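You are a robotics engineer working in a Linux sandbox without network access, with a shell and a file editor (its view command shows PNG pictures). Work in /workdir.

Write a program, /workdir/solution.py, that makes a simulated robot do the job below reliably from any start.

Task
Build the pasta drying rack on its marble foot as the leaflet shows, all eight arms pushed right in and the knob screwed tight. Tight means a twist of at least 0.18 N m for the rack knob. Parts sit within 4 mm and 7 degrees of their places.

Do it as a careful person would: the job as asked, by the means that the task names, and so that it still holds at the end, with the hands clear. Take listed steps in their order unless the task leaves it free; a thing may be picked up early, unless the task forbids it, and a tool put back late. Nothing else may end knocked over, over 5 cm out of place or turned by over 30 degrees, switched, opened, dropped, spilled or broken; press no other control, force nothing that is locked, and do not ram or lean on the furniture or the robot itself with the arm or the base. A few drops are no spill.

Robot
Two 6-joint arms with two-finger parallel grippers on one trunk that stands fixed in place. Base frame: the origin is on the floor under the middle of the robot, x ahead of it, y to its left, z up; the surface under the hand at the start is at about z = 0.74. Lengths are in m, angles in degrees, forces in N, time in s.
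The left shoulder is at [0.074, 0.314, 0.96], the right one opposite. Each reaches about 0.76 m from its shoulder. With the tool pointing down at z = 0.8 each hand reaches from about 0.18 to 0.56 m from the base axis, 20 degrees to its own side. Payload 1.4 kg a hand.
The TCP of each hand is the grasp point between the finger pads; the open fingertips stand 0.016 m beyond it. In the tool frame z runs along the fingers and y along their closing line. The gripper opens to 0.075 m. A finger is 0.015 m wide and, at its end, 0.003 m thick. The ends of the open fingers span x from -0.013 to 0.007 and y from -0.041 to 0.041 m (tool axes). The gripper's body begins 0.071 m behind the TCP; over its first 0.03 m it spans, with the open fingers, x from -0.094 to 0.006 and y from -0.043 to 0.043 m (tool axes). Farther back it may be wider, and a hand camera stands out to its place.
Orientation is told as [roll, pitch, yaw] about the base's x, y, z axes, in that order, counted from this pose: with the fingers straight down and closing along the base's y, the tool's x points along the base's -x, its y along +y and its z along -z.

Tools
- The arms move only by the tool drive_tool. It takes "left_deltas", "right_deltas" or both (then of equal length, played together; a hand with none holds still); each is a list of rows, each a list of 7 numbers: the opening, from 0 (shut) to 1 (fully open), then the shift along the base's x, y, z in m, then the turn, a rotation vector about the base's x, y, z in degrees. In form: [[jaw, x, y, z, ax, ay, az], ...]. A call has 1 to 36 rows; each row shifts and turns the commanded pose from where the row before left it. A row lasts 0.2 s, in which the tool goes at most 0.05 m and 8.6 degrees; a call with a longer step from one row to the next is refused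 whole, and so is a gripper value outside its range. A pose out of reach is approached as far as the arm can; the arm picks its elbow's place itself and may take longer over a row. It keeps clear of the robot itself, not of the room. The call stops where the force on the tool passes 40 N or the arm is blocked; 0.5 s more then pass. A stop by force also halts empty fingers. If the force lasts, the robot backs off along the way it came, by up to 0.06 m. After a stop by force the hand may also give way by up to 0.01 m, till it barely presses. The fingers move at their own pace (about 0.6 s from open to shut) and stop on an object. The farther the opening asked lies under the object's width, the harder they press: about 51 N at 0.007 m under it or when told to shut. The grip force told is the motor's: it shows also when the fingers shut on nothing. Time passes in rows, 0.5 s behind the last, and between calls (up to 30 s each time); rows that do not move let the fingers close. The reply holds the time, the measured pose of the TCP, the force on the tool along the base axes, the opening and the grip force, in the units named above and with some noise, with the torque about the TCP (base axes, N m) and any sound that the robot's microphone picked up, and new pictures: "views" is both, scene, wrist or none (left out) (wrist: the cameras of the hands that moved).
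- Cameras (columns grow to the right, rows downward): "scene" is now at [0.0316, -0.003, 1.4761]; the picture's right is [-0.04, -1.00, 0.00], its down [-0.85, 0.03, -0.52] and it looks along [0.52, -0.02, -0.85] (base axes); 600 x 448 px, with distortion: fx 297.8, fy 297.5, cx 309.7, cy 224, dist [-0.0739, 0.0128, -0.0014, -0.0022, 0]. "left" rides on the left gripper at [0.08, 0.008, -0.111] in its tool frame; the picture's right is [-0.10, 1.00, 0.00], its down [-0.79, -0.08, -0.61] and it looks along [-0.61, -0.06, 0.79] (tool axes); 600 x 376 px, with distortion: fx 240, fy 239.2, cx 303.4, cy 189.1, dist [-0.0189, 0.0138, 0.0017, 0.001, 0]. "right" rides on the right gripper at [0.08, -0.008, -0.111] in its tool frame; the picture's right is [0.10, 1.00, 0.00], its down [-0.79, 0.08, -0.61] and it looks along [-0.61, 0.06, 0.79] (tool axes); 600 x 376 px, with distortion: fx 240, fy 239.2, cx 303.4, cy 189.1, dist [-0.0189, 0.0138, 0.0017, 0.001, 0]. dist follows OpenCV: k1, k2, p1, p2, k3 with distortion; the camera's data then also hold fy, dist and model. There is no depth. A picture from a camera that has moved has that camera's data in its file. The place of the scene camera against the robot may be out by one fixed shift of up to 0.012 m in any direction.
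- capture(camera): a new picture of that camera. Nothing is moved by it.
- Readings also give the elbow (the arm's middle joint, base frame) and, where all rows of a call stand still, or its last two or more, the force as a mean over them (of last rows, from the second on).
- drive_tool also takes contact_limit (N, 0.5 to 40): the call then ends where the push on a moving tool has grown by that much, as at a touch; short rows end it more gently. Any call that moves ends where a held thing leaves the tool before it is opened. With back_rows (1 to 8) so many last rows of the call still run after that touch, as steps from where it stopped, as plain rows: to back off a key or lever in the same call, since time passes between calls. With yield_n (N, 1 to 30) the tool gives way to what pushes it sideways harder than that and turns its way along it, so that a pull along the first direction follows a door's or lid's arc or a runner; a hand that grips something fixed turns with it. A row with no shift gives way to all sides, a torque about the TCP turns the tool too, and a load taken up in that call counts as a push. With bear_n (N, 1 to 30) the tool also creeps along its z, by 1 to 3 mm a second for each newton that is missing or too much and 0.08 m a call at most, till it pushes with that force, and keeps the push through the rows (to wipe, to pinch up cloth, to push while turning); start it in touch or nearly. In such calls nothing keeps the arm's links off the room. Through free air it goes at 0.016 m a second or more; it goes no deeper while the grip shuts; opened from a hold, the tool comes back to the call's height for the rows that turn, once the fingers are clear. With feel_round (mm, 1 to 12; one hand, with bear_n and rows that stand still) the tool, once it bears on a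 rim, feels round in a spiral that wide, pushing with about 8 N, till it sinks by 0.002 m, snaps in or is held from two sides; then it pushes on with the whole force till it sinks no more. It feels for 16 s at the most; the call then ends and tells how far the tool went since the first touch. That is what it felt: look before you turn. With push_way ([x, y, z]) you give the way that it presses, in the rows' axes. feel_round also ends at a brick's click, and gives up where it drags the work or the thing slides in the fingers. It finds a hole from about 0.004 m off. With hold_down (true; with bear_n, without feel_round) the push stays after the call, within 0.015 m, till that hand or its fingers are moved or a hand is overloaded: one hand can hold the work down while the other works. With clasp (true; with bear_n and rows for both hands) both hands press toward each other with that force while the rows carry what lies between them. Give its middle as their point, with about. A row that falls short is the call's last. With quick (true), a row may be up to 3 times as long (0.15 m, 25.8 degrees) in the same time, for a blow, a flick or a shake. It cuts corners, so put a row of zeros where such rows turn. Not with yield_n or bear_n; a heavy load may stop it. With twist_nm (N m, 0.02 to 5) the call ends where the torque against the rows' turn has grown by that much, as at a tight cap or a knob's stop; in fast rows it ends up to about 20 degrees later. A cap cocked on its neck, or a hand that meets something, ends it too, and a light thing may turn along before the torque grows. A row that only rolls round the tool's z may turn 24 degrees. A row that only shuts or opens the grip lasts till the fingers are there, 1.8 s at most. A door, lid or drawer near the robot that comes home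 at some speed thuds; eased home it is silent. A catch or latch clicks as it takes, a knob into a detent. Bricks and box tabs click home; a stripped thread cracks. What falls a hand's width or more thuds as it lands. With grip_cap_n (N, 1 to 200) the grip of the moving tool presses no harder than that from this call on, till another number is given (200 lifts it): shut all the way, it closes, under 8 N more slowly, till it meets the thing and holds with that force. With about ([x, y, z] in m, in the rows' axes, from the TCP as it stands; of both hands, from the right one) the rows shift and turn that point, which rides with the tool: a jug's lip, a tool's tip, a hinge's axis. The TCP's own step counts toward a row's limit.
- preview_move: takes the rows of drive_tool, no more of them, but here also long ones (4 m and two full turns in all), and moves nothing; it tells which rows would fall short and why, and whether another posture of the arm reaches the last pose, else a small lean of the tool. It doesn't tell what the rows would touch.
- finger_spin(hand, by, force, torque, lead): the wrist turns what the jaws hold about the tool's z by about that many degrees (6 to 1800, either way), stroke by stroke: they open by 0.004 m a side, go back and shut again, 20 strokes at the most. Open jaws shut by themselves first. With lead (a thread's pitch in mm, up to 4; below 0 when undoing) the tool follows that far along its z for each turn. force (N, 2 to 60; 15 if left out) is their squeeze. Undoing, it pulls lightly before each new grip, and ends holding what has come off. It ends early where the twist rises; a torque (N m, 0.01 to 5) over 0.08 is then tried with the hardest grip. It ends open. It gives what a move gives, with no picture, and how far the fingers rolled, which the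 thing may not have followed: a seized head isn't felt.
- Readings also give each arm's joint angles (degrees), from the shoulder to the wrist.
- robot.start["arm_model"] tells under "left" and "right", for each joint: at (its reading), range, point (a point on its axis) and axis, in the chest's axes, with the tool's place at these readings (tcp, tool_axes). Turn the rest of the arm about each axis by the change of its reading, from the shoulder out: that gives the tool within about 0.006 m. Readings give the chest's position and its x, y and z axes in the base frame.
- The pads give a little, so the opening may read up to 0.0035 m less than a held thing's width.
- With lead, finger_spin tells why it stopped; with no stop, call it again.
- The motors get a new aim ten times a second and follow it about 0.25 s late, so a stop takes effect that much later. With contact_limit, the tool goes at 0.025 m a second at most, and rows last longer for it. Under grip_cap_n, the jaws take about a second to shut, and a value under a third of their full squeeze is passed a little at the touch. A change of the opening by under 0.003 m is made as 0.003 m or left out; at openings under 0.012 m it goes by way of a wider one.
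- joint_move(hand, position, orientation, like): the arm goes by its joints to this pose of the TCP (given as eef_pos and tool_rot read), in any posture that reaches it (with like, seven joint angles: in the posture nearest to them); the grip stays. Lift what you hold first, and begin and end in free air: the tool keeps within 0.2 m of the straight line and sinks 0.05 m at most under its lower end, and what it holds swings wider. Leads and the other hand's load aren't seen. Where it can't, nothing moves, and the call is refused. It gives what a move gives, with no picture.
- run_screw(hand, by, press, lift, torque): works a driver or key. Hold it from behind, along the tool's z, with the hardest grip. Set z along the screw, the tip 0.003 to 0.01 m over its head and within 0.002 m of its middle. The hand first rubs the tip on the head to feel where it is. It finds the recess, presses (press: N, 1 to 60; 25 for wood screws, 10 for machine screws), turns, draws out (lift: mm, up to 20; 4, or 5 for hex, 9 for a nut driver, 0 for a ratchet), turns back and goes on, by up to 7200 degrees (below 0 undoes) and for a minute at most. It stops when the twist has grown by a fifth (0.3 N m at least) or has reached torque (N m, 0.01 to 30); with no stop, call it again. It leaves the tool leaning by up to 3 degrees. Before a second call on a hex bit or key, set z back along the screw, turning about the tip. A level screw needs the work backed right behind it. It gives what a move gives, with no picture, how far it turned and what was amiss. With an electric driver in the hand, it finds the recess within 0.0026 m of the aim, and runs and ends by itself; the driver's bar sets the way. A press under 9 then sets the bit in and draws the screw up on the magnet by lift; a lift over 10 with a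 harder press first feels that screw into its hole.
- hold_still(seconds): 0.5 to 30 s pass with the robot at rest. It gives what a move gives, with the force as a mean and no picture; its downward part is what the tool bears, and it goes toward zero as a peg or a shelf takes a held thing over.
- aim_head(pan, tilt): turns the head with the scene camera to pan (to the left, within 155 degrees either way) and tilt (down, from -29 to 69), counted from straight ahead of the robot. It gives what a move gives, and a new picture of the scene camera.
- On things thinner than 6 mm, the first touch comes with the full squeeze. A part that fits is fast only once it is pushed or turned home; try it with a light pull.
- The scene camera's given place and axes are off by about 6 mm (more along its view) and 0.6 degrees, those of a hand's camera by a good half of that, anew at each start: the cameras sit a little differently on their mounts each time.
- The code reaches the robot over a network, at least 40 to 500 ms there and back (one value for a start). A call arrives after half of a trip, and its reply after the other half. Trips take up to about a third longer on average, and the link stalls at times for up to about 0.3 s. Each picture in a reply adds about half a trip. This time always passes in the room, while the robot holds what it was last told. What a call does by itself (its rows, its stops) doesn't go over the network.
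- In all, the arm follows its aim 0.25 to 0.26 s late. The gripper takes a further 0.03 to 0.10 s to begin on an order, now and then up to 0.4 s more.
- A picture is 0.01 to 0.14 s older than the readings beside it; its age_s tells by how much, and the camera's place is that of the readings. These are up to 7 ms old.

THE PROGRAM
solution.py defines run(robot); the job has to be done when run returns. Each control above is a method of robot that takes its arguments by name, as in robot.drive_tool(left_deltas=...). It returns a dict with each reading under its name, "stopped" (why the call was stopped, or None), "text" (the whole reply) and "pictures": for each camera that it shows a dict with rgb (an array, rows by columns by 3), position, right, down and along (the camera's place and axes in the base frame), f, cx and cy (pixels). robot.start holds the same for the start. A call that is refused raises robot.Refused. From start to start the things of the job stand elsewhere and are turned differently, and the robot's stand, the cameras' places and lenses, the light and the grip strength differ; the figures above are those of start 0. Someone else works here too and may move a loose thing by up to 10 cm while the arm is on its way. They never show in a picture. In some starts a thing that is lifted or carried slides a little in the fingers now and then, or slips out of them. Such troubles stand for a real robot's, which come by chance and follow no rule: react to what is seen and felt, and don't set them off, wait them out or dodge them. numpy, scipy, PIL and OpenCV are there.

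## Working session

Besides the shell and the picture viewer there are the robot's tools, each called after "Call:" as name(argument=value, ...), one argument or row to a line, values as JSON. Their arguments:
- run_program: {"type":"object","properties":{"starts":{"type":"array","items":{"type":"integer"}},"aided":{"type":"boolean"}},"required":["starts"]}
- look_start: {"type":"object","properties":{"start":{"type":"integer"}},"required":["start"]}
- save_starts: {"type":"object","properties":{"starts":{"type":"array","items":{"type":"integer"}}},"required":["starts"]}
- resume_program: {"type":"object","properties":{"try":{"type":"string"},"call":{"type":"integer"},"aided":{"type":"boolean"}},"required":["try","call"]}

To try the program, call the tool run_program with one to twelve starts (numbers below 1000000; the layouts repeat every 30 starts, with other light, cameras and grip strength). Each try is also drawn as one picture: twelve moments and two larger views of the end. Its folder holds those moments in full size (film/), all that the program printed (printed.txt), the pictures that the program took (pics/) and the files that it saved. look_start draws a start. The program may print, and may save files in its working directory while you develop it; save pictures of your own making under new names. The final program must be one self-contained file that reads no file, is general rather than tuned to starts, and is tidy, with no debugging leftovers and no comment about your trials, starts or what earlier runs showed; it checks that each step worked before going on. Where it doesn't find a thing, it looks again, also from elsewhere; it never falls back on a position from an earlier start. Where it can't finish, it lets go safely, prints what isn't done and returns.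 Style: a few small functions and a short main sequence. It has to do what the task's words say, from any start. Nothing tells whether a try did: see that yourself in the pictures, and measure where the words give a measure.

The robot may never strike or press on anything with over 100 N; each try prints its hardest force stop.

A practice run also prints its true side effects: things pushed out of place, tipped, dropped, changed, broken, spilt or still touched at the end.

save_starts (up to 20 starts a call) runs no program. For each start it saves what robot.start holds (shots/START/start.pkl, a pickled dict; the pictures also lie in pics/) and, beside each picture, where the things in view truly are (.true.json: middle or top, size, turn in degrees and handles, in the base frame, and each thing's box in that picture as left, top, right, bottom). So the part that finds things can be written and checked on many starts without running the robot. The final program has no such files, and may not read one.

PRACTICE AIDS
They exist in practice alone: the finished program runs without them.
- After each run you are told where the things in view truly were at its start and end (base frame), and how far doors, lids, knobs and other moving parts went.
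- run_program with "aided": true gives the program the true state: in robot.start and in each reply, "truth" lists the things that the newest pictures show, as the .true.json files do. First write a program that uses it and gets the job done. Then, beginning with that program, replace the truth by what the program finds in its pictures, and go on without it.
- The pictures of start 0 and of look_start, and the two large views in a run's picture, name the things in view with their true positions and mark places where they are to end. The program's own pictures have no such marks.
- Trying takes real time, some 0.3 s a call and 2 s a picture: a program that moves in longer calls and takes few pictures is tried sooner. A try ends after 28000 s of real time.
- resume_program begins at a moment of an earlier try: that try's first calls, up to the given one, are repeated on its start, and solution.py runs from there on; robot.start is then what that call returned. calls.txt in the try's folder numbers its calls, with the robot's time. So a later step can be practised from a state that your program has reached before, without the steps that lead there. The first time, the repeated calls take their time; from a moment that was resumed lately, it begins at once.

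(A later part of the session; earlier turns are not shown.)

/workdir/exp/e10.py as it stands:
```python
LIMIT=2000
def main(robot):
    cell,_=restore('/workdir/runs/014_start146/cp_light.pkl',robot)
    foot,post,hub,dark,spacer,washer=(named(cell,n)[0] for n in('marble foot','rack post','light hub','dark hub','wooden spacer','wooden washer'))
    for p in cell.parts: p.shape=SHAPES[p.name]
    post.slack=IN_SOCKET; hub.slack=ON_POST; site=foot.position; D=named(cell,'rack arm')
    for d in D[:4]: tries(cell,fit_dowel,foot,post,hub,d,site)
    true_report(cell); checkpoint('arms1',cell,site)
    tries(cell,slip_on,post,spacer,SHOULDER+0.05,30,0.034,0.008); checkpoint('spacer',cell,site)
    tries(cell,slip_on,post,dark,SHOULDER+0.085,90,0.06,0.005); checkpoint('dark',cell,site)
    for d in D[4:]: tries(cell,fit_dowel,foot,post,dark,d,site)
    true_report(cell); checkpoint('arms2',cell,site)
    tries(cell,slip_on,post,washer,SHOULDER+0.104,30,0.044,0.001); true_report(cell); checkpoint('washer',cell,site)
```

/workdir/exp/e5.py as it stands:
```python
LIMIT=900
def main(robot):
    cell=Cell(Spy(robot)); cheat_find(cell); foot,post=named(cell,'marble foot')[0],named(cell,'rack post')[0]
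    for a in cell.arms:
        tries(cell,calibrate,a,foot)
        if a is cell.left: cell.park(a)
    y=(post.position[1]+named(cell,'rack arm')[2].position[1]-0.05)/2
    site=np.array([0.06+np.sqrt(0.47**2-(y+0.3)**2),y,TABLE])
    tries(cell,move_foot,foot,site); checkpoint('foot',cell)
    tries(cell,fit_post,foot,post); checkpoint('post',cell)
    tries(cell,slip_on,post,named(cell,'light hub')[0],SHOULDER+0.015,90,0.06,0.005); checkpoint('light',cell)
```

View /workdir/tmp/a.png

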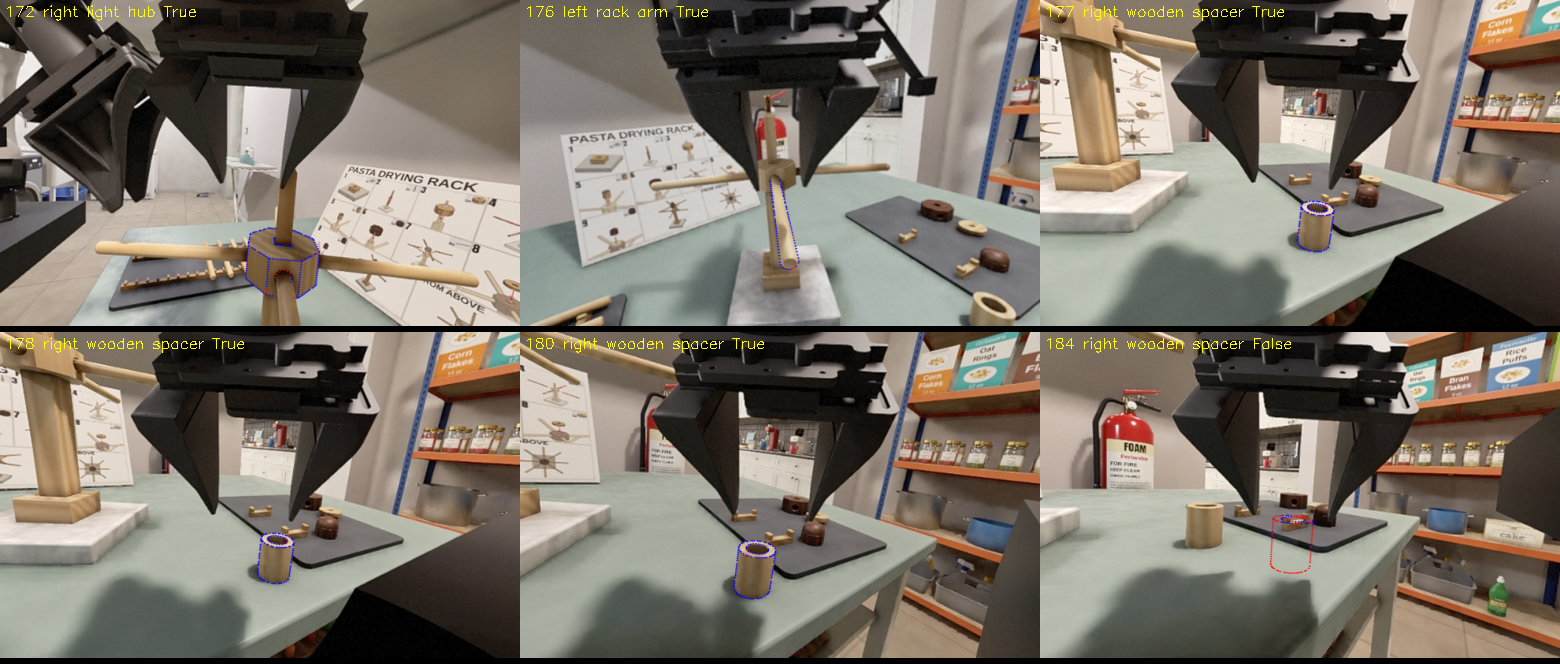

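```bash
cd /workdir && wc -l src/*.py exp/harness.py exp/e10.py exp/e5.py && cat src/a_geom.py src/b_vision.py
```

```text
  147 src/a_geom.py
  227 src/b_vision.py
   29 src/c_parts.py
   71 src/d_arm.py
  139 src/e_belief.py
  192 src/g_cell.py
  110 src/h_hand.py
  226 src/i_job.py
   94 exp/harness.py
   13 exp/e10.py
   11 exp/e5.py
 1259 total
import cv2
import numpy as np
from scipy.spatial import ConvexHull
from scipy.spatial.distance import cdist
from scipy.spatial.transform import Rotation

# ---------------------------------------------------------------- geometry

X, Y, Z = np.eye(3)
TOOL_DOWN = np.diag([-1.0, 1.0, -1.0])


def unit(v):
    v = np.asarray(v, float)
    return v / np.maximum(np.linalg.norm(v, axis=-1, keepdims=True), 1e-12)


def turn(vector):
    """Rotation matrix of a rotation vector in degrees."""
    return cv2.Rodrigues(np.radians(np.asarray(vector, float)))[0]


def turn_of(matrix):
    return Rotation.from_matrix(matrix[:3, :3]).as_rotvec(degrees=True)


def frame(position=(0, 0, 0), rotation=None):
    pose = np.eye(4)
    pose[:3, 3] = position
    if rotation is not None:
        pose[:3, :3] = rotation
    return pose


def standing(x, y, z, yaw):
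    return frame((x, y, z), turn(Z * yaw))


def inv(pose):
    return frame(-pose[:3, :3].T @ pose[:3, 3], pose[:3, :3].T)


def carry(pose, points):
    return np.asarray(points) @ pose[:3, :3].T + pose[:3, 3]


def nudged(pose, step):
    """The pose shifted by step[:3] and turned about its origin by step[3:], in the outer axes."""
    return frame(pose[:3, 3] + step[:3], turn(step[3:]) @ pose[:3, :3])


def step_between(a, b):
    return np.r_[b[:3, 3] - a[:3, 3], turn_of(b[:3, :3] @ a[:3, :3].T)]


def bearing(vector):
    return float(np.degrees(np.arctan2(vector[1], vector[0])))


def heading(angle):
    return turn(Z * angle) @ X


def wrap(angle, period=360.0):
    return (angle + period / 2) % period - period / 2


# ---------------------------------------------------------------- shapes


class Shape:
    """Points along the edges of a thing, and the convex solids it is made of.

    An edge row holds: point, direction, the normals of its two faces, roundness, material."""

    def __init__(self, edges=None, solids=()):
        self.edges = np.zeros((0, 14)) if edges is None else np.asarray(edges)
        self.solids = list(solids)

    def __add__(self, other):
        return Shape(np.vstack([self.edges, other.edges]), self.solids + other.solids)

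    def at(self, pose):
        edges = self.edges.copy()
        edges[:, :12] = (edges[:, :12].reshape(-1, 3) @ pose[:3, :3].T).reshape(-1, 12)
        edges[:, :3] += pose[:3, 3]
        return Shape(edges, [planes @ inv(pose) for planes in self.solids])

    def only(self, keep):
        return Shape(self.edges[keep(self.edges[:, :3])], self.solids)

    def blind(self):
        """The same thing as a mere obstacle to sight."""
        return Shape(None, self.solids)


WOOD, STONE, BORE, BOARD, DARK = range(5)


def ring(sides, width, bevel=0.0):
    """Corners of a regular polygon, given its width across flats; a bevel cuts its corners off."""
    angle = (np.arange(sides) + 0.5) * 2 * np.pi / sides
    corners = np.c_[np.cos(angle), np.sin(angle), np.zeros(sides)] * width / 2 / np.cos(np.pi / sides)
    if not bevel:
        return corners
    cut = [corners + bevel * unit(np.roll(corners, k, 0) - corners) for k in (1, -1)]
    return np.stack(cut, 1).reshape(-1, 3)


def edge_rows(a, b, face, other, rounded, material, step):
    count = max(1, round(np.linalg.norm(b - a) / step))
    points = a + np.outer((np.arange(count) + 0.5) / count, b - a)
    return np.c_[points, np.tile(np.r_[unit(b - a), face, other, rounded, material], (count, 1))]


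def hull_planes(points):
    return np.unique(ConvexHull(points).equations.round(6), axis=0)


def loft(sides, levels, material=WOOD, step=0.002, bevel=0.0):
    """A convex body along z, from (height, width) levels. Blunt edges show only in its outline."""
    rings = [ring(sides, width, bevel) + Z * z for z, width in levels]
    count = len(rings[0])
    faces = [np.tile(-Z, (count, 1))]
    faces += [unit(np.cross(np.roll(a, -1, 0) - a, b - a)) for a, b in zip(rings, rings[1:])]
    faces += [np.tile(Z, (count, 1))]
    rows = []
    for k, corners in enumerate(rings):
        for i in range(count):
            below, above = faces[k][i], faces[k + 1][i]
            rows.append(edge_rows(corners[i], corners[(i + 1) % count], below, above,
                                  below @ above > 0.6, material, step))
            if k:
                rows.append(edge_rows(rings[k - 1][i], corners[i], faces[k][i - 1], below,
                                      sides > 8 or bevel > 0, material, step))
    return Shape(np.vstack(rows), [hull_planes(np.vstack(rings))])


def opening(sides, width, pose, step=0.002):
    """The rim of a hole in the face whose outward normal is the pose's z."""
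    corners = ring(sides, width)
    rows = [edge_rows(a, b, Z, Z, False, BORE, step) for a, b in zip(corners, np.roll(corners, -1, 0))]
    return Shape(np.vstack(rows)).at(pose)


def block(points):
    return Shape(None, [hull_planes(np.asarray(points, float))])
# ---------------------------------------------------------------- pictures


def blur(image, sigma):
    return cv2.GaussianBlur(image, (0, 0), sigma)


def ramp(values, low, high):
    return np.clip((values - low) / (high - low), 0, 1)


def sample(image, pixels, how=cv2.INTER_LINEAR):
    grid = pixels.reshape(len(pixels), -1, 2).astype(np.float32)
    found = cv2.remap(image, grid, None, how, borderMode=cv2.BORDER_REPLICATE)
    return found.reshape(pixels.shape[:-1] + image.shape[2:])


class Picture:
    """A camera's picture, with maps of its materials. The green table gives the white balance."""

    def __init__(self, data, grey=None):
        axes = np.array([data["right"], data["down"], data["along"]]).T
        self.pose = frame(data["position"], Rotation.from_matrix(axes).as_matrix())
        self.focal = np.array([data["f"], data.get("fy", data["f"])], float)
        self.centre = np.array([data["cx"], data["cy"]], float) - 0.5
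        self.dist = np.array(data.get("dist", np.zeros(5)), float)
        self.rgb = np.asarray(data["rgb"]).astype(np.float32)
        self.size = np.array(self.rgb.shape[1::-1])
        self.light = self.rgb.mean(2)
        logs = np.log(blur(self.rgb, 0.7) + 12)
        tint = logs[..., :2] - logs[..., 1:]
        self.grey = self.white_balance(tint, grey)
        self.red, self.yellow = np.moveaxis(tint - self.grey, 2, 0)
        self.wood = ramp(self.red + self.yellow, 0.12, 0.27) * ramp(self.red, -0.01, 0.04)
        self.table = ramp(self.red - 0.3 * self.yellow, -0.045, -0.105) * ramp(self.light, 15, 35)
        plain = (1 - self.wood) * (1 - self.table)
        self.materials = {WOOD: self.wood, STONE: (1 - self.table) * ramp(self.light, 25, 55),
                          BOARD: 1 - self.table, DARK: plain * ramp(self.light, 95, 45)}
        self.detail = np.dstack([0.17 * np.sqrt(self.light + 6), self.red, 0.7 * self.yellow])
        self.slopes = {}

    def white_balance(self, tint, known):
        lit = tint[::3, ::3][self.light[::3, ::3] > 70]
        limit = np.percentile(lit[:, 0], 20) if known is None else known[0] - 0.08
        table = lit[lit[:, 0] < limit]
        if known is not None and len(table) < 2500:
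            return known
        return (np.median(table, 0) + [0.13, -0.05]).astype(np.float32)

    def pixels(self, points):
        """Where points given in the camera's frame appear."""
        flat = np.clip(points[..., :2] / np.maximum(points[..., 2:], 1e-3), -1.8, 1.8)
        x, y = flat[..., 0], flat[..., 1]
        k1, k2, p1, p2, k3 = self.dist
        r2 = x * x + y * y
        radial = 1 + r2 * (k1 + r2 * (k2 + r2 * k3))
        bent = np.stack([x * radial + 2 * p1 * x * y + p2 * (r2 + 2 * x * x),
                         y * radial + 2 * p2 * x * y + p1 * (r2 + 2 * y * y)], -1)
        return bent * self.focal + self.centre

    def rays(self, pixels):
        """Directions, in the camera's frame, in which pixels look."""
        pixels = np.atleast_2d(np.asarray(pixels, float))
        rays = np.c_[(pixels - self.centre) / self.focal, np.ones(len(pixels))]
        for _ in range(12):
            rays[:, :2] += (pixels - self.pixels(rays)) / self.focal
        return rays

    def inside(self, pixels, margin=3):
        return np.all((pixels > margin) & (pixels < self.size - 1 - margin), -1)

    def slope(self, material, scale):
        """Gradient of a material's map, and the strength of edges by direction, at a scale in pixels."""
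        if (material, scale) not in self.slopes:
            image = blur(self.materials.get(material, 0 * self.wood), scale) * 2.5 * scale
            gy, gx = np.gradient(image)
            if scale not in self.slopes:
                dy, dx = np.gradient(blur(self.detail, 0.8), axis=(0, 1))
                tensor = np.dstack([(dx * dx).sum(2), (dx * dy).sum(2), (dy * dy).sum(2)])
                tensor /= tensor[..., :1] + tensor[..., 2:] + 0.04 ** 2
                self.slopes[scale] = blur(tensor, scale) * (0.6 + 0.4 * scale)
            self.slopes[material, scale] = np.dstack([gx, gy])
        return self.slopes[material, scale], self.slopes[scale]


# ---------------------------------------------------------------- fitting shapes to pictures


def hidden(points, solids):
    """Which points (camera's frame) lie behind one of the convex solids."""
    behind = np.zeros(len(points), bool)
    for planes in solids:
        near = planes[:, 3] + 0.0004
        far = points @ planes[:, :3].T + near
        cross = far / np.where(far == near, 1e-9, far - near)
        enter = np.where((far > 0) & (near <= 0), cross, 0).max(1, initial=0)
        leave = np.where((far <= 0) & (near > 0), cross, 1).min(1, initial=1)
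        behind |= (enter < leave) & ~((far > 0) & (near > 0)).any(1)
    return behind


def masked(points, balls):
    """Which points (camera's frame) lie in or behind one of the balls."""
    depth = np.linalg.norm(points, axis=1, keepdims=True)
    along = points / depth @ balls[:, :3].T
    nearest = np.clip(along, 0, depth)
    return ((balls[:, :3] ** 2).sum(1) - 2 * nearest * along + nearest ** 2 < balls[:, 3] ** 2).any(1)


class View:
    """A picture, with the solids and balls (camera's frame) that may hide a thing in it."""

    def __init__(self, picture, solids=(), balls=np.zeros((0, 4))):
        self.picture, self.solids, self.balls = picture, list(solids), balls


class Outline:
    """The edge points of a shape that a view should show, and how steps along root's columns move them."""

    def __init__(self, view, shape, pose, root, spacing=2.5):
        picture, shape = view.picture, shape.at(pose)
        points = shape.edges[:, :3]
        facing = [(shape.edges[:, k:k + 3] * points).sum(1) < 0 for k in (6, 9)]
        border = facing[0] ^ facing[1]
        pixels = picture.pixels(points)
        seen = np.where(shape.edges[:, 12] > 0, border, facing[0] | facing[1]) & (points[:, 2] > 0.02)
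        index = np.flatnonzero(seen & picture.inside(pixels))
        along = picture.pixels(points[index] + 1e-4 * shape.edges[index, 3:6]) - pixels[index]
        cells = np.c_[pixels[index] // spacing, np.arctan2(along[:, 1], along[:, 0]) % np.pi // 0.8, border[index]]
        kept = np.unique(cells @ [1e6, 1e2, 10, 1], return_index=True)[1]
        kept = kept[~masked(points[index[kept]], view.balls)]
        kept = kept[~hidden(points[index[kept]], shape.solids + view.solids)]
        edges, points = shape.edges[index[kept]], points[index[kept]]
        self.picture, self.pixels, self.border = picture, pixels[index[kept]], border[index[kept]]
        self.material = edges[:, 13].astype(int)
        outward = picture.pixels(points + 1e-4 * (edges[:, 6:9] + edges[:, 9:12])) - self.pixels
        self.normals = unit(along[kept])[:, ::-1] * [1, -1]
        self.normals *= np.where((outward * self.normals).sum(1) < 0, -1, 1)[:, None]
        moves = root[:3].T[:, None] + np.cross(np.radians(root[3:]).T[:, None], points - pose[:3, 3])
        self.motion = np.moveaxis(picture.pixels(points + 0.01 * moves) - self.pixels, 0, 2) / 0.01
        self.rates = np.einsum("ij,ijk->ik", self.normals, self.motion)

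    def __len__(self):
        return len(self.pixels)

    def match(self, steps, scale):
        """How well the outline, moved by each of the steps, lies on the picture's edges."""
        score = np.zeros(len(steps))
        for material in np.unique(self.material):
            own = self.material == material
            nx, ny = self.normals[own].T
            pixels = self.pixels[own] + np.moveaxis(self.motion[own] @ steps.T, 2, 0)
            slope, tensor = (sample(image, pixels) for image in self.picture.slope(material, scale))
            contrast = -(slope[..., 0] * nx + slope[..., 1] * ny) * self.border[own]
            edge = tensor[..., 0] * (nx * nx - 0.3) + 2 * tensor[..., 1] * nx * ny + tensor[..., 2] * (ny * ny - 0.3)
            score += (contrast + 0.6 * edge).sum(1)
        return score / len(self)

    def offsets(self, reach):
        """For each point: how far off the most fitting edge lies, how sure that is, and its drop in brightness."""
        picture, run = self.picture, np.arange(-reach - 2, reach + 2.1, 0.5)
        line = self.pixels[:, None] + run[:, None] * self.normals[:, None]
        side = (self.normals[:, ::-1] * [1, -1])[:, None]
        profile = sum(sample(picture.detail, line + k * side, cv2.INTER_CUBIC) for k in (-1, 0, 1)) / 3
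        strength = np.linalg.norm(profile[:, 5:-3] - profile[:, 3:-5], axis=2)
        merit = strength / (strength + 0.1) * np.exp(-0.7 * (run[4:-4] / reach) ** 2)
        for material in np.intersect1d(self.material, list(picture.materials)):
            own = (self.material == material) & self.border
            if own.any():
                share = sample(picture.materials[material], line[own])
                merit[own] *= (0.25 + 0.75 * share[:, :-8]) * (1 - 0.35 * share[:, 8:])
        peak = (strength[:, 1:-1] >= strength[:, :-2]) & (strength[:, 1:-1] > strength[:, 2:])
        best = (merit[:, 1:-1] * peak).argmax(1)
        rows = np.arange(len(best))
        a, b, c = (strength[rows, best + k] for k in range(3))
        offset = run[5:-5][best] + 0.25 * np.clip((a - c) / np.minimum(a - 2 * b + c, -1e-6), -1, 1)
        inner, outer = profile[rows, best + 1, 0] ** 2, profile[rows, best + 9, 0] ** 2
        return offset, ramp(b, 0.015, 0.09) * peak[rows, best], (inner - outer) / (inner + outer)


class Fit:
    """Lays a shape onto a view, from an expected pose (camera's frame) that may be off by root @ x, x of unit spread.

    Gives x, its covariance, the pose, and the share of the outline that lies on edges."""

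    GLARE = 0.84  # pixels by which the bright side of an edge spreads

    def __init__(self, view, shape, pose, root):
        self.outline = lambda spacing: Outline(view, shape, nudged(pose, root @ self.x), root, spacing)
        self.root, self.x, self.covariance = root, np.zeros(root.shape[1]), np.eye(root.shape[1])
        self.quality, self.count = 0.0, 0
        self.search()
        for reach in (4, 3, 2, 2):
            self.settle(reach)
        self.pose = nudged(pose, root @ self.x)

    def search(self):
        """Coarse alignment: narrow a cloud of guesses down to where the outline lies on edges."""
        random, cloud = np.random.default_rng(0), np.eye(len(self.x))
        for _ in range(14):
            outline = self.outline(4)
            play = np.sqrt(((outline.rates @ cloud) ** 2).sum() / max(len(outline), 1))
            if play < 0.8:
                return
            scale = min((1, 1.5, 2.5, 4, 6, 9), key=lambda s: abs(s - 0.4 * play))
            steps = random.standard_normal((700, len(self.x))) @ cloud.T
            score = outline.match(steps, scale) - 0.004 * ((self.x + steps) ** 2).sum(1)
            best = steps[np.argsort(-score)[:45]]
            self.x = self.x + best.mean(0)
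            cloud = np.linalg.cholesky(np.cov(best.T) + 0.08 * cloud @ cloud.T + 1e-9 * np.eye(len(self.x)))

    def settle(self, reach):
        """Robust least squares, with some allowance for glare, a swollen outline and a shifted picture."""
        outline, size = self.outline(2.5), len(self.x)
        self.quality, self.count = 0.0, len(outline)
        if self.count < 6:
            return
        offset, sure, drop = outline.offsets(reach)
        offset -= self.GLARE * drop
        rates = np.c_[outline.rates, 0.25 * drop, 0.2 * outline.border, 0.2 * outline.normals]
        before, step = np.r_[self.x, np.zeros(4)], np.zeros(size + 4)
        for _ in range(6):
            weight = sure / (1 + ((offset - rates @ step) / (0.25 * reach)) ** 2) ** 2 / (0.5 + self.count / 150)
            covariance = np.linalg.inv((rates.T * weight) @ rates + np.eye(size + 4))
            step = covariance @ (rates.T @ (weight * offset) - before)
        self.x, self.covariance = self.x + step[:size], covariance[:size, :size]
        self.quality = (sure * (np.abs(offset - rates @ step) < 0.8)).sum() / max(self.count, 20)
```

```bash
cd /workdir && cat src/c_parts.py src/d_arm.py src/e_belief.py
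```

```text
# ---------------------------------------------------------------- the parts of the rack (m)

TABLE, BOARD_TOP = 0.74, 0.748
SOCKET_FLOOR, BLOCK_TOP = 0.024, 0.052
SHOULDER, SPINDLE_TOP, POST_TOP = 0.1615, 0.261, 0.283
HUB_FACE, ARM_END, HOLE_DEPTH = 0.030, 0.080, 0.018
ALONG_X = frame(rotation=turn(Y * 90))


def hub_shape(hole_angle):
    shape = loft(8, [(-0.015, 0.0602), (0.015, 0.0602)]) + opening(4, 0.0149, frame(Z * 0.015))
    for k in range(4):
        shape += opening(16, 0.013, standing(0, 0, 0, hole_angle + 90 * k) @ frame(X * HUB_FACE) @ ALONG_X)
    return shape


FOOT = (loft(4, [(0, 0.15), (SOCKET_FLOOR, 0.15)], STONE, 0.004, 0.0022)
        + loft(4, [(SOCKET_FLOOR, 0.056), (BLOCK_TOP, 0.056)]) + opening(4, 0.021, frame(Z * BLOCK_TOP)))
POST = (loft(4, [(0, 0.0164), (0.003, 0.02), (0.028, 0.02)])
        + loft(4, [(0.028, 0.028), (SHOULDER, 0.028)], bevel=0.0009)
        + loft(4, [(SHOULDER, 0.014), (SPINDLE_TOP - 0.004, 0.014), (SPINDLE_TOP, 0.0094)])
        + loft(16, [(SPINDLE_TOP, 0.008), (POST_TOP, 0.008)]))
LIGHT_HUB, DARK_HUB = hub_shape(0), hub_shape(45)
SPACER = loft(32, [(-0.02, 0.034), (0.02, 0.034)]) + opening(24, 0.0205, frame(Z * 0.02))
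WASHER = loft(32, [(-0.004, 0.044), (0.004, 0.044)]) + opening(12, 0.0092, frame(Z * 0.004))
KNOB = loft(24, [(-0.015, 0.03), (-0.008, 0.034), (0.006, 0.034), (0.012, 0.024), (0.015, 0.008)])
DOWEL = loft(24, [(-ARM_END, 0.009), (0.0015 - ARM_END, 0.012), (ARM_END - 0.0015, 0.012), (ARM_END, 0.009)],
             step=0.003).at(ALONG_X)
FREE_END = DOWEL.only(lambda points: points[:, 0] < 0.012 - ARM_END)
# ---------------------------------------------------------------- an arm's build

UPPER_ARM, FOREARM, WRIST_LINK = np.array([0, 0, 0.264]), np.array([0.245, 0, 0.06]), 0.074
WRIST_TO_TCP = np.array([0.044, 0, 0.166])
JOINT_RANGE = np.array([[-140, 140], [-88, 118], [-88, 85], [-88, 88], [-88, 88], [-118, 118]], float)
JOINT_AXES = (Z, Y, Y, Y, Z, X)
LINKS = (0.02 * X, UPPER_ARM, FOREARM, WRIST_LINK * X, 0 * X, turn(Y * 90) @ WRIST_TO_TCP)
FULL_GAP = 0.075


def shoulder(side):
    return np.array([0.06, 0.3 * side, 0.96])


def linkage(joints, side):
    """The tool's pose, with a point on each joint's axis and those axes."""
    rotation, points, axes = np.eye(3), [shoulder(side)], []
    for angle, axis, link in zip(joints, JOINT_AXES, LINKS):
        axes.append(rotation @ axis)
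        rotation = rotation @ turn(axis * angle)
        points.append(points[-1] + rotation @ link)
    return frame(points[-1], rotation @ ALONG_X[:3, :3]), np.array(points[:-1]), np.array(axes)


def joints_for(pose, side):
    """Joint angles for a tool pose, and the degrees to spare to the nearest limit (below 0: out of reach)."""
    wrist = carry(pose, -WRIST_TO_TCP) - shoulder(side)
    swing = bearing(wrist)
    back = turn(Z * -swing)
    tool = back @ pose[:3, :3] @ ALONG_X[:3, :3].T
    pitch, yaw = np.degrees([np.arctan2(-tool[2, 0], tool[0, 0]), np.arcsin(np.clip(tool[1, 0], -1, 1))])
    roll = np.degrees(np.arctan2(-tool[1, 2], tool[1, 1]))
    far, _, high = back @ wrist - LINKS[0] - turn(Y * pitch) @ LINKS[3]
    span, upper, fore = np.hypot(far, high), UPPER_ARM[2], np.linalg.norm(FOREARM)
    cosines = [(upper ** 2 + span ** 2 - fore ** 2) / (2 * upper * span),
               (span ** 2 - upper ** 2 - fore ** 2) / (2 * upper * fore)]
    lift, bend = np.degrees(np.arccos(np.clip(cosines, -1, 1)))
    lean, elbow = bearing((high, far)) - lift, bend - bearing(FOREARM[::-2])
    joints = np.array([swing, lean, elbow, wrap(pitch - lean - elbow), yaw, roll])
    spare = np.minimum(joints - JOINT_RANGE[:, 0], JOINT_RANGE[:, 1] - joints).min()
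    return joints, min(spare, (upper + fore - span - 0.006) * 1000)


def beads(a, b, radius, spacing=1.0):
    count = int(np.ceil(np.linalg.norm(np.subtract(b, a)) / radius / spacing)) + 1
    return np.c_[np.linspace(a, b, count), np.full(count, radius)]


FINGER = np.vstack([beads((0.007 - r, r, z), (far + r, r, z), r, 1.3) for z, far, r in (
    (0.014, -0.001, 0.002), (0.010, -0.005, 0.0025), (0.005, -0.009, 0.003), (0.0, -0.014, 0.004),
    (-0.006, -0.022, 0.005), (-0.013, -0.032, 0.0065), (-0.021, -0.046, 0.009), (-0.032, -0.075, 0.012))])
PALM = np.vstack([beads((x, -0.048, -0.064), (x, 0.048, -0.064), 0.021) for x in (-0.012, -0.044, -0.076)]
                 + [beads((-0.044, 0, -0.09), (-0.044, 0, -0.18), 0.033)])


def hand_balls(gap, side):
    """Balls (x, y, z, radius) that fill the gripper and its camera, in the tool's frame."""
    finger = FINGER + [0, gap / 2, 0, 0]
    camera = np.array([0.085, 0.008 * side, -0.12])
    return np.vstack([finger, finger * [1, -1, 1, 1], PALM, beads(camera, (-0.01, 0, -0.1), 0.01), [*camera, 0.022]])


def link_balls(joints, side):
    _, points, axes = linkage(joints, side)
    knuckle = points[2] + 0.06 * unit(turn(axes[2] * -76) @ (points[3] - points[2]))
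    return np.vstack([beads(points[1], points[2], 0.045), beads(knuckle, points[3], 0.043),
                      beads(points[4], points[4] + 0.045 * axes[4], 0.034)])


def moved(balls, pose):
    return np.c_[carry(pose, balls[:, :3]), balls[:, 3]]
# ---------------------------------------------------------------- what is known about arms, cameras and parts


def spreads(shift, tilt):
    """Six spreads from those of a shift (mm) and a turn (degrees), each one number or three."""
    return np.r_[np.ones(3) * shift / 1000, np.ones(3) * tilt]


class Belief:
    """All the small unknown errors, with their joint covariance: a Kalman filter."""

    def __init__(self):
        self.mean, self.covariance = np.zeros(0), np.zeros((0, 0))

    def add(self, spread):
        slots = np.arange(len(spread)) + len(self.mean)
        self.mean, self.covariance = np.pad(self.mean, (0, len(slots))), np.pad(self.covariance, (0, len(slots)))
        self.blur(slots, spread)
        return slots

    def blur(self, slots, spread, keep=1.0):
        """Keeps only that share of what is known about the slots, and adds doubt."""
        self.mean[slots] *= keep
        self.covariance[slots] *= keep
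        self.covariance[:, slots] *= keep
        self.covariance[slots, slots] += np.square(spread)

    def doubt(self, pose_of, slots):
        """The root of a pose's covariance, and how the errors follow a step along its columns."""
        pose, rates = pose_of(), np.zeros((6, len(self.mean)))
        for slot in slots:
            self.mean[slot] += 1e-5
            rates[:, slot] = step_between(pose, pose_of()) / 1e-5
            self.mean[slot] -= 1e-5
        root = np.linalg.cholesky(rates @ self.covariance @ rates.T + np.diag(spreads(0.15, 0.1) ** 2))
        return root, np.linalg.solve(root, rates @ self.covariance).T

    def learn(self, gain, fit):
        self.mean += gain @ fit.x
        self.covariance -= gain @ (np.eye(6) - fit.covariance) @ gain.T


class Body:
    """Something that rests on or is held by another body (or the room), at a pose known only roughly."""

    def __init__(self, belief, name, shape=None):
        self.belief, self.name, self.shape = belief, name, shape
        self.own = belief.add(np.zeros(6))
        self.holder = self.pivot = self.rest = self.slack = None

    def place(self, holder, pose, spread, about=None):
        """The spread is in the holder's axes, about the body's origin or the given point of the holder."""
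        local = pose if holder is None else inv(holder.pose) @ pose
        self.holder, self.pivot = holder, frame(local[:3, 3] if about is None else about)
        self.rest, self.slack = inv(self.pivot) @ local, spread
        self.jostle()

    def jostle(self):
        """Forgets where it is within the slack of its place."""
        self.belief.blur(self.own, self.slack, keep=0)

    def loosen(self, spread):
        self.belief.blur(self.own, spread)

    @property
    def pose(self):
        local = nudged(self.pivot, self.belief.mean[self.own]) @ self.rest
        return local if self.holder is None else self.holder.pose @ local

    @property
    def position(self):
        return self.pose[:3, 3]

    @property
    def slots(self):
        return set(self.own) | (set() if self.holder is None else self.holder.slots)

    def rides_on(self, other):
        return self is other or (isinstance(self.holder, Body) and self.holder.rides_on(other)) or self.holder is other


class Arm:
    """An arm as read and as it truly stands: its joints are offset and sag, and some play is left over."""

    PLAY = spreads(1.6, 0.35)

    def __init__(self, belief, name, start):
        self.belief, self.name, self.side = belief, name, 1 if name == "left" else -1
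        self.flaws = belief.add(np.r_[np.full(6, 1.5), 0.3, 0.4, 1.0, 1.0, spreads(3, 0.3)])
        self.play = belief.add(self.PLAY)
        self.slots = set(self.flaws) | set(self.play)
        self.read, self.jaw = None, 1.0
        self.take_readings(start)
        self.mount = inv(self.read) @ Picture(start["pictures"][name]).pose
        self.camera = Body(belief, name)
        self.camera.place(self, self.pose @ self.mount, spreads(2.5, 0.3))

    def take_readings(self, reply):
        self.gap, self.squeeze = reply[self.name + "_finger_gap"], reply[self.name + "_finger_force"]
        self.force = np.array(reply.get(self.name + "_mean force", reply[self.name + "_contact_force"]))
        rotation = Rotation.from_euler("xyz", reply[self.name + "_tool_rot"], degrees=True).as_matrix()
        self.now_at(frame(reply[self.name + "_eef_pos"], rotation @ TOOL_DOWN))

    def now_at(self, read):
        if self.read is not None:
            step = step_between(self.read, read)
            keep = np.exp(-np.linalg.norm(step[:3]) / 0.25 - np.linalg.norm(step[3:]) / 70)
            self.belief.blur(self.play, self.PLAY * np.sqrt(1 - keep ** 2), keep)
        self.read, self.effects = read, self.flaw_effects(read)

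    def flaw_effects(self, read):
        """How each flaw shifts and turns the tool at this reading."""
        _, points, axes = linkage(joints_for(read, self.side)[0], self.side)
        joints = np.vstack([np.cross(np.radians(axes), read[:3, 3] - points).T, axes.T])
        weights = np.array([1.2, 1.0, 0.4, 0.4, 1.0])[:, None] * -9.8 * Z
        centres = np.array([points[1:3].mean(0), points[2:4].mean(0), *points[3:5], carry(read, (-0.044, 0, -0.1))])
        loads = [axes[j] @ np.cross(centres[k:] - points[j], weights[k:]).sum(0)
                 for j, k in ((1, 0), (2, 1), (3, 3), (4, 4))]
        stand = np.eye(6)
        stand[:3, 3:] = np.cross(np.radians(np.eye(3)), read[:3, 3] - points[0]).T
        return np.c_[joints, joints[:, 1:5] * loads, stand]

    def error(self, effects):
        return effects @ self.belief.mean[self.flaws] + self.belief.mean[self.play]

    @property
    def pose(self):
        return nudged(self.read, self.error(self.effects))

    def reading_for(self, pose):
        read = pose
        for _ in range(3):
            read = nudged(pose, -self.error(self.flaw_effects(read)))
        return read

    def balls(self, pose=None, gap=None):
        pose = self.pose if pose is None else pose
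        hand = moved(hand_balls(self.gap if gap is None else gap, self.side), pose)
        return np.vstack([hand, link_balls(joints_for(pose, self.side)[0], self.side)])
```

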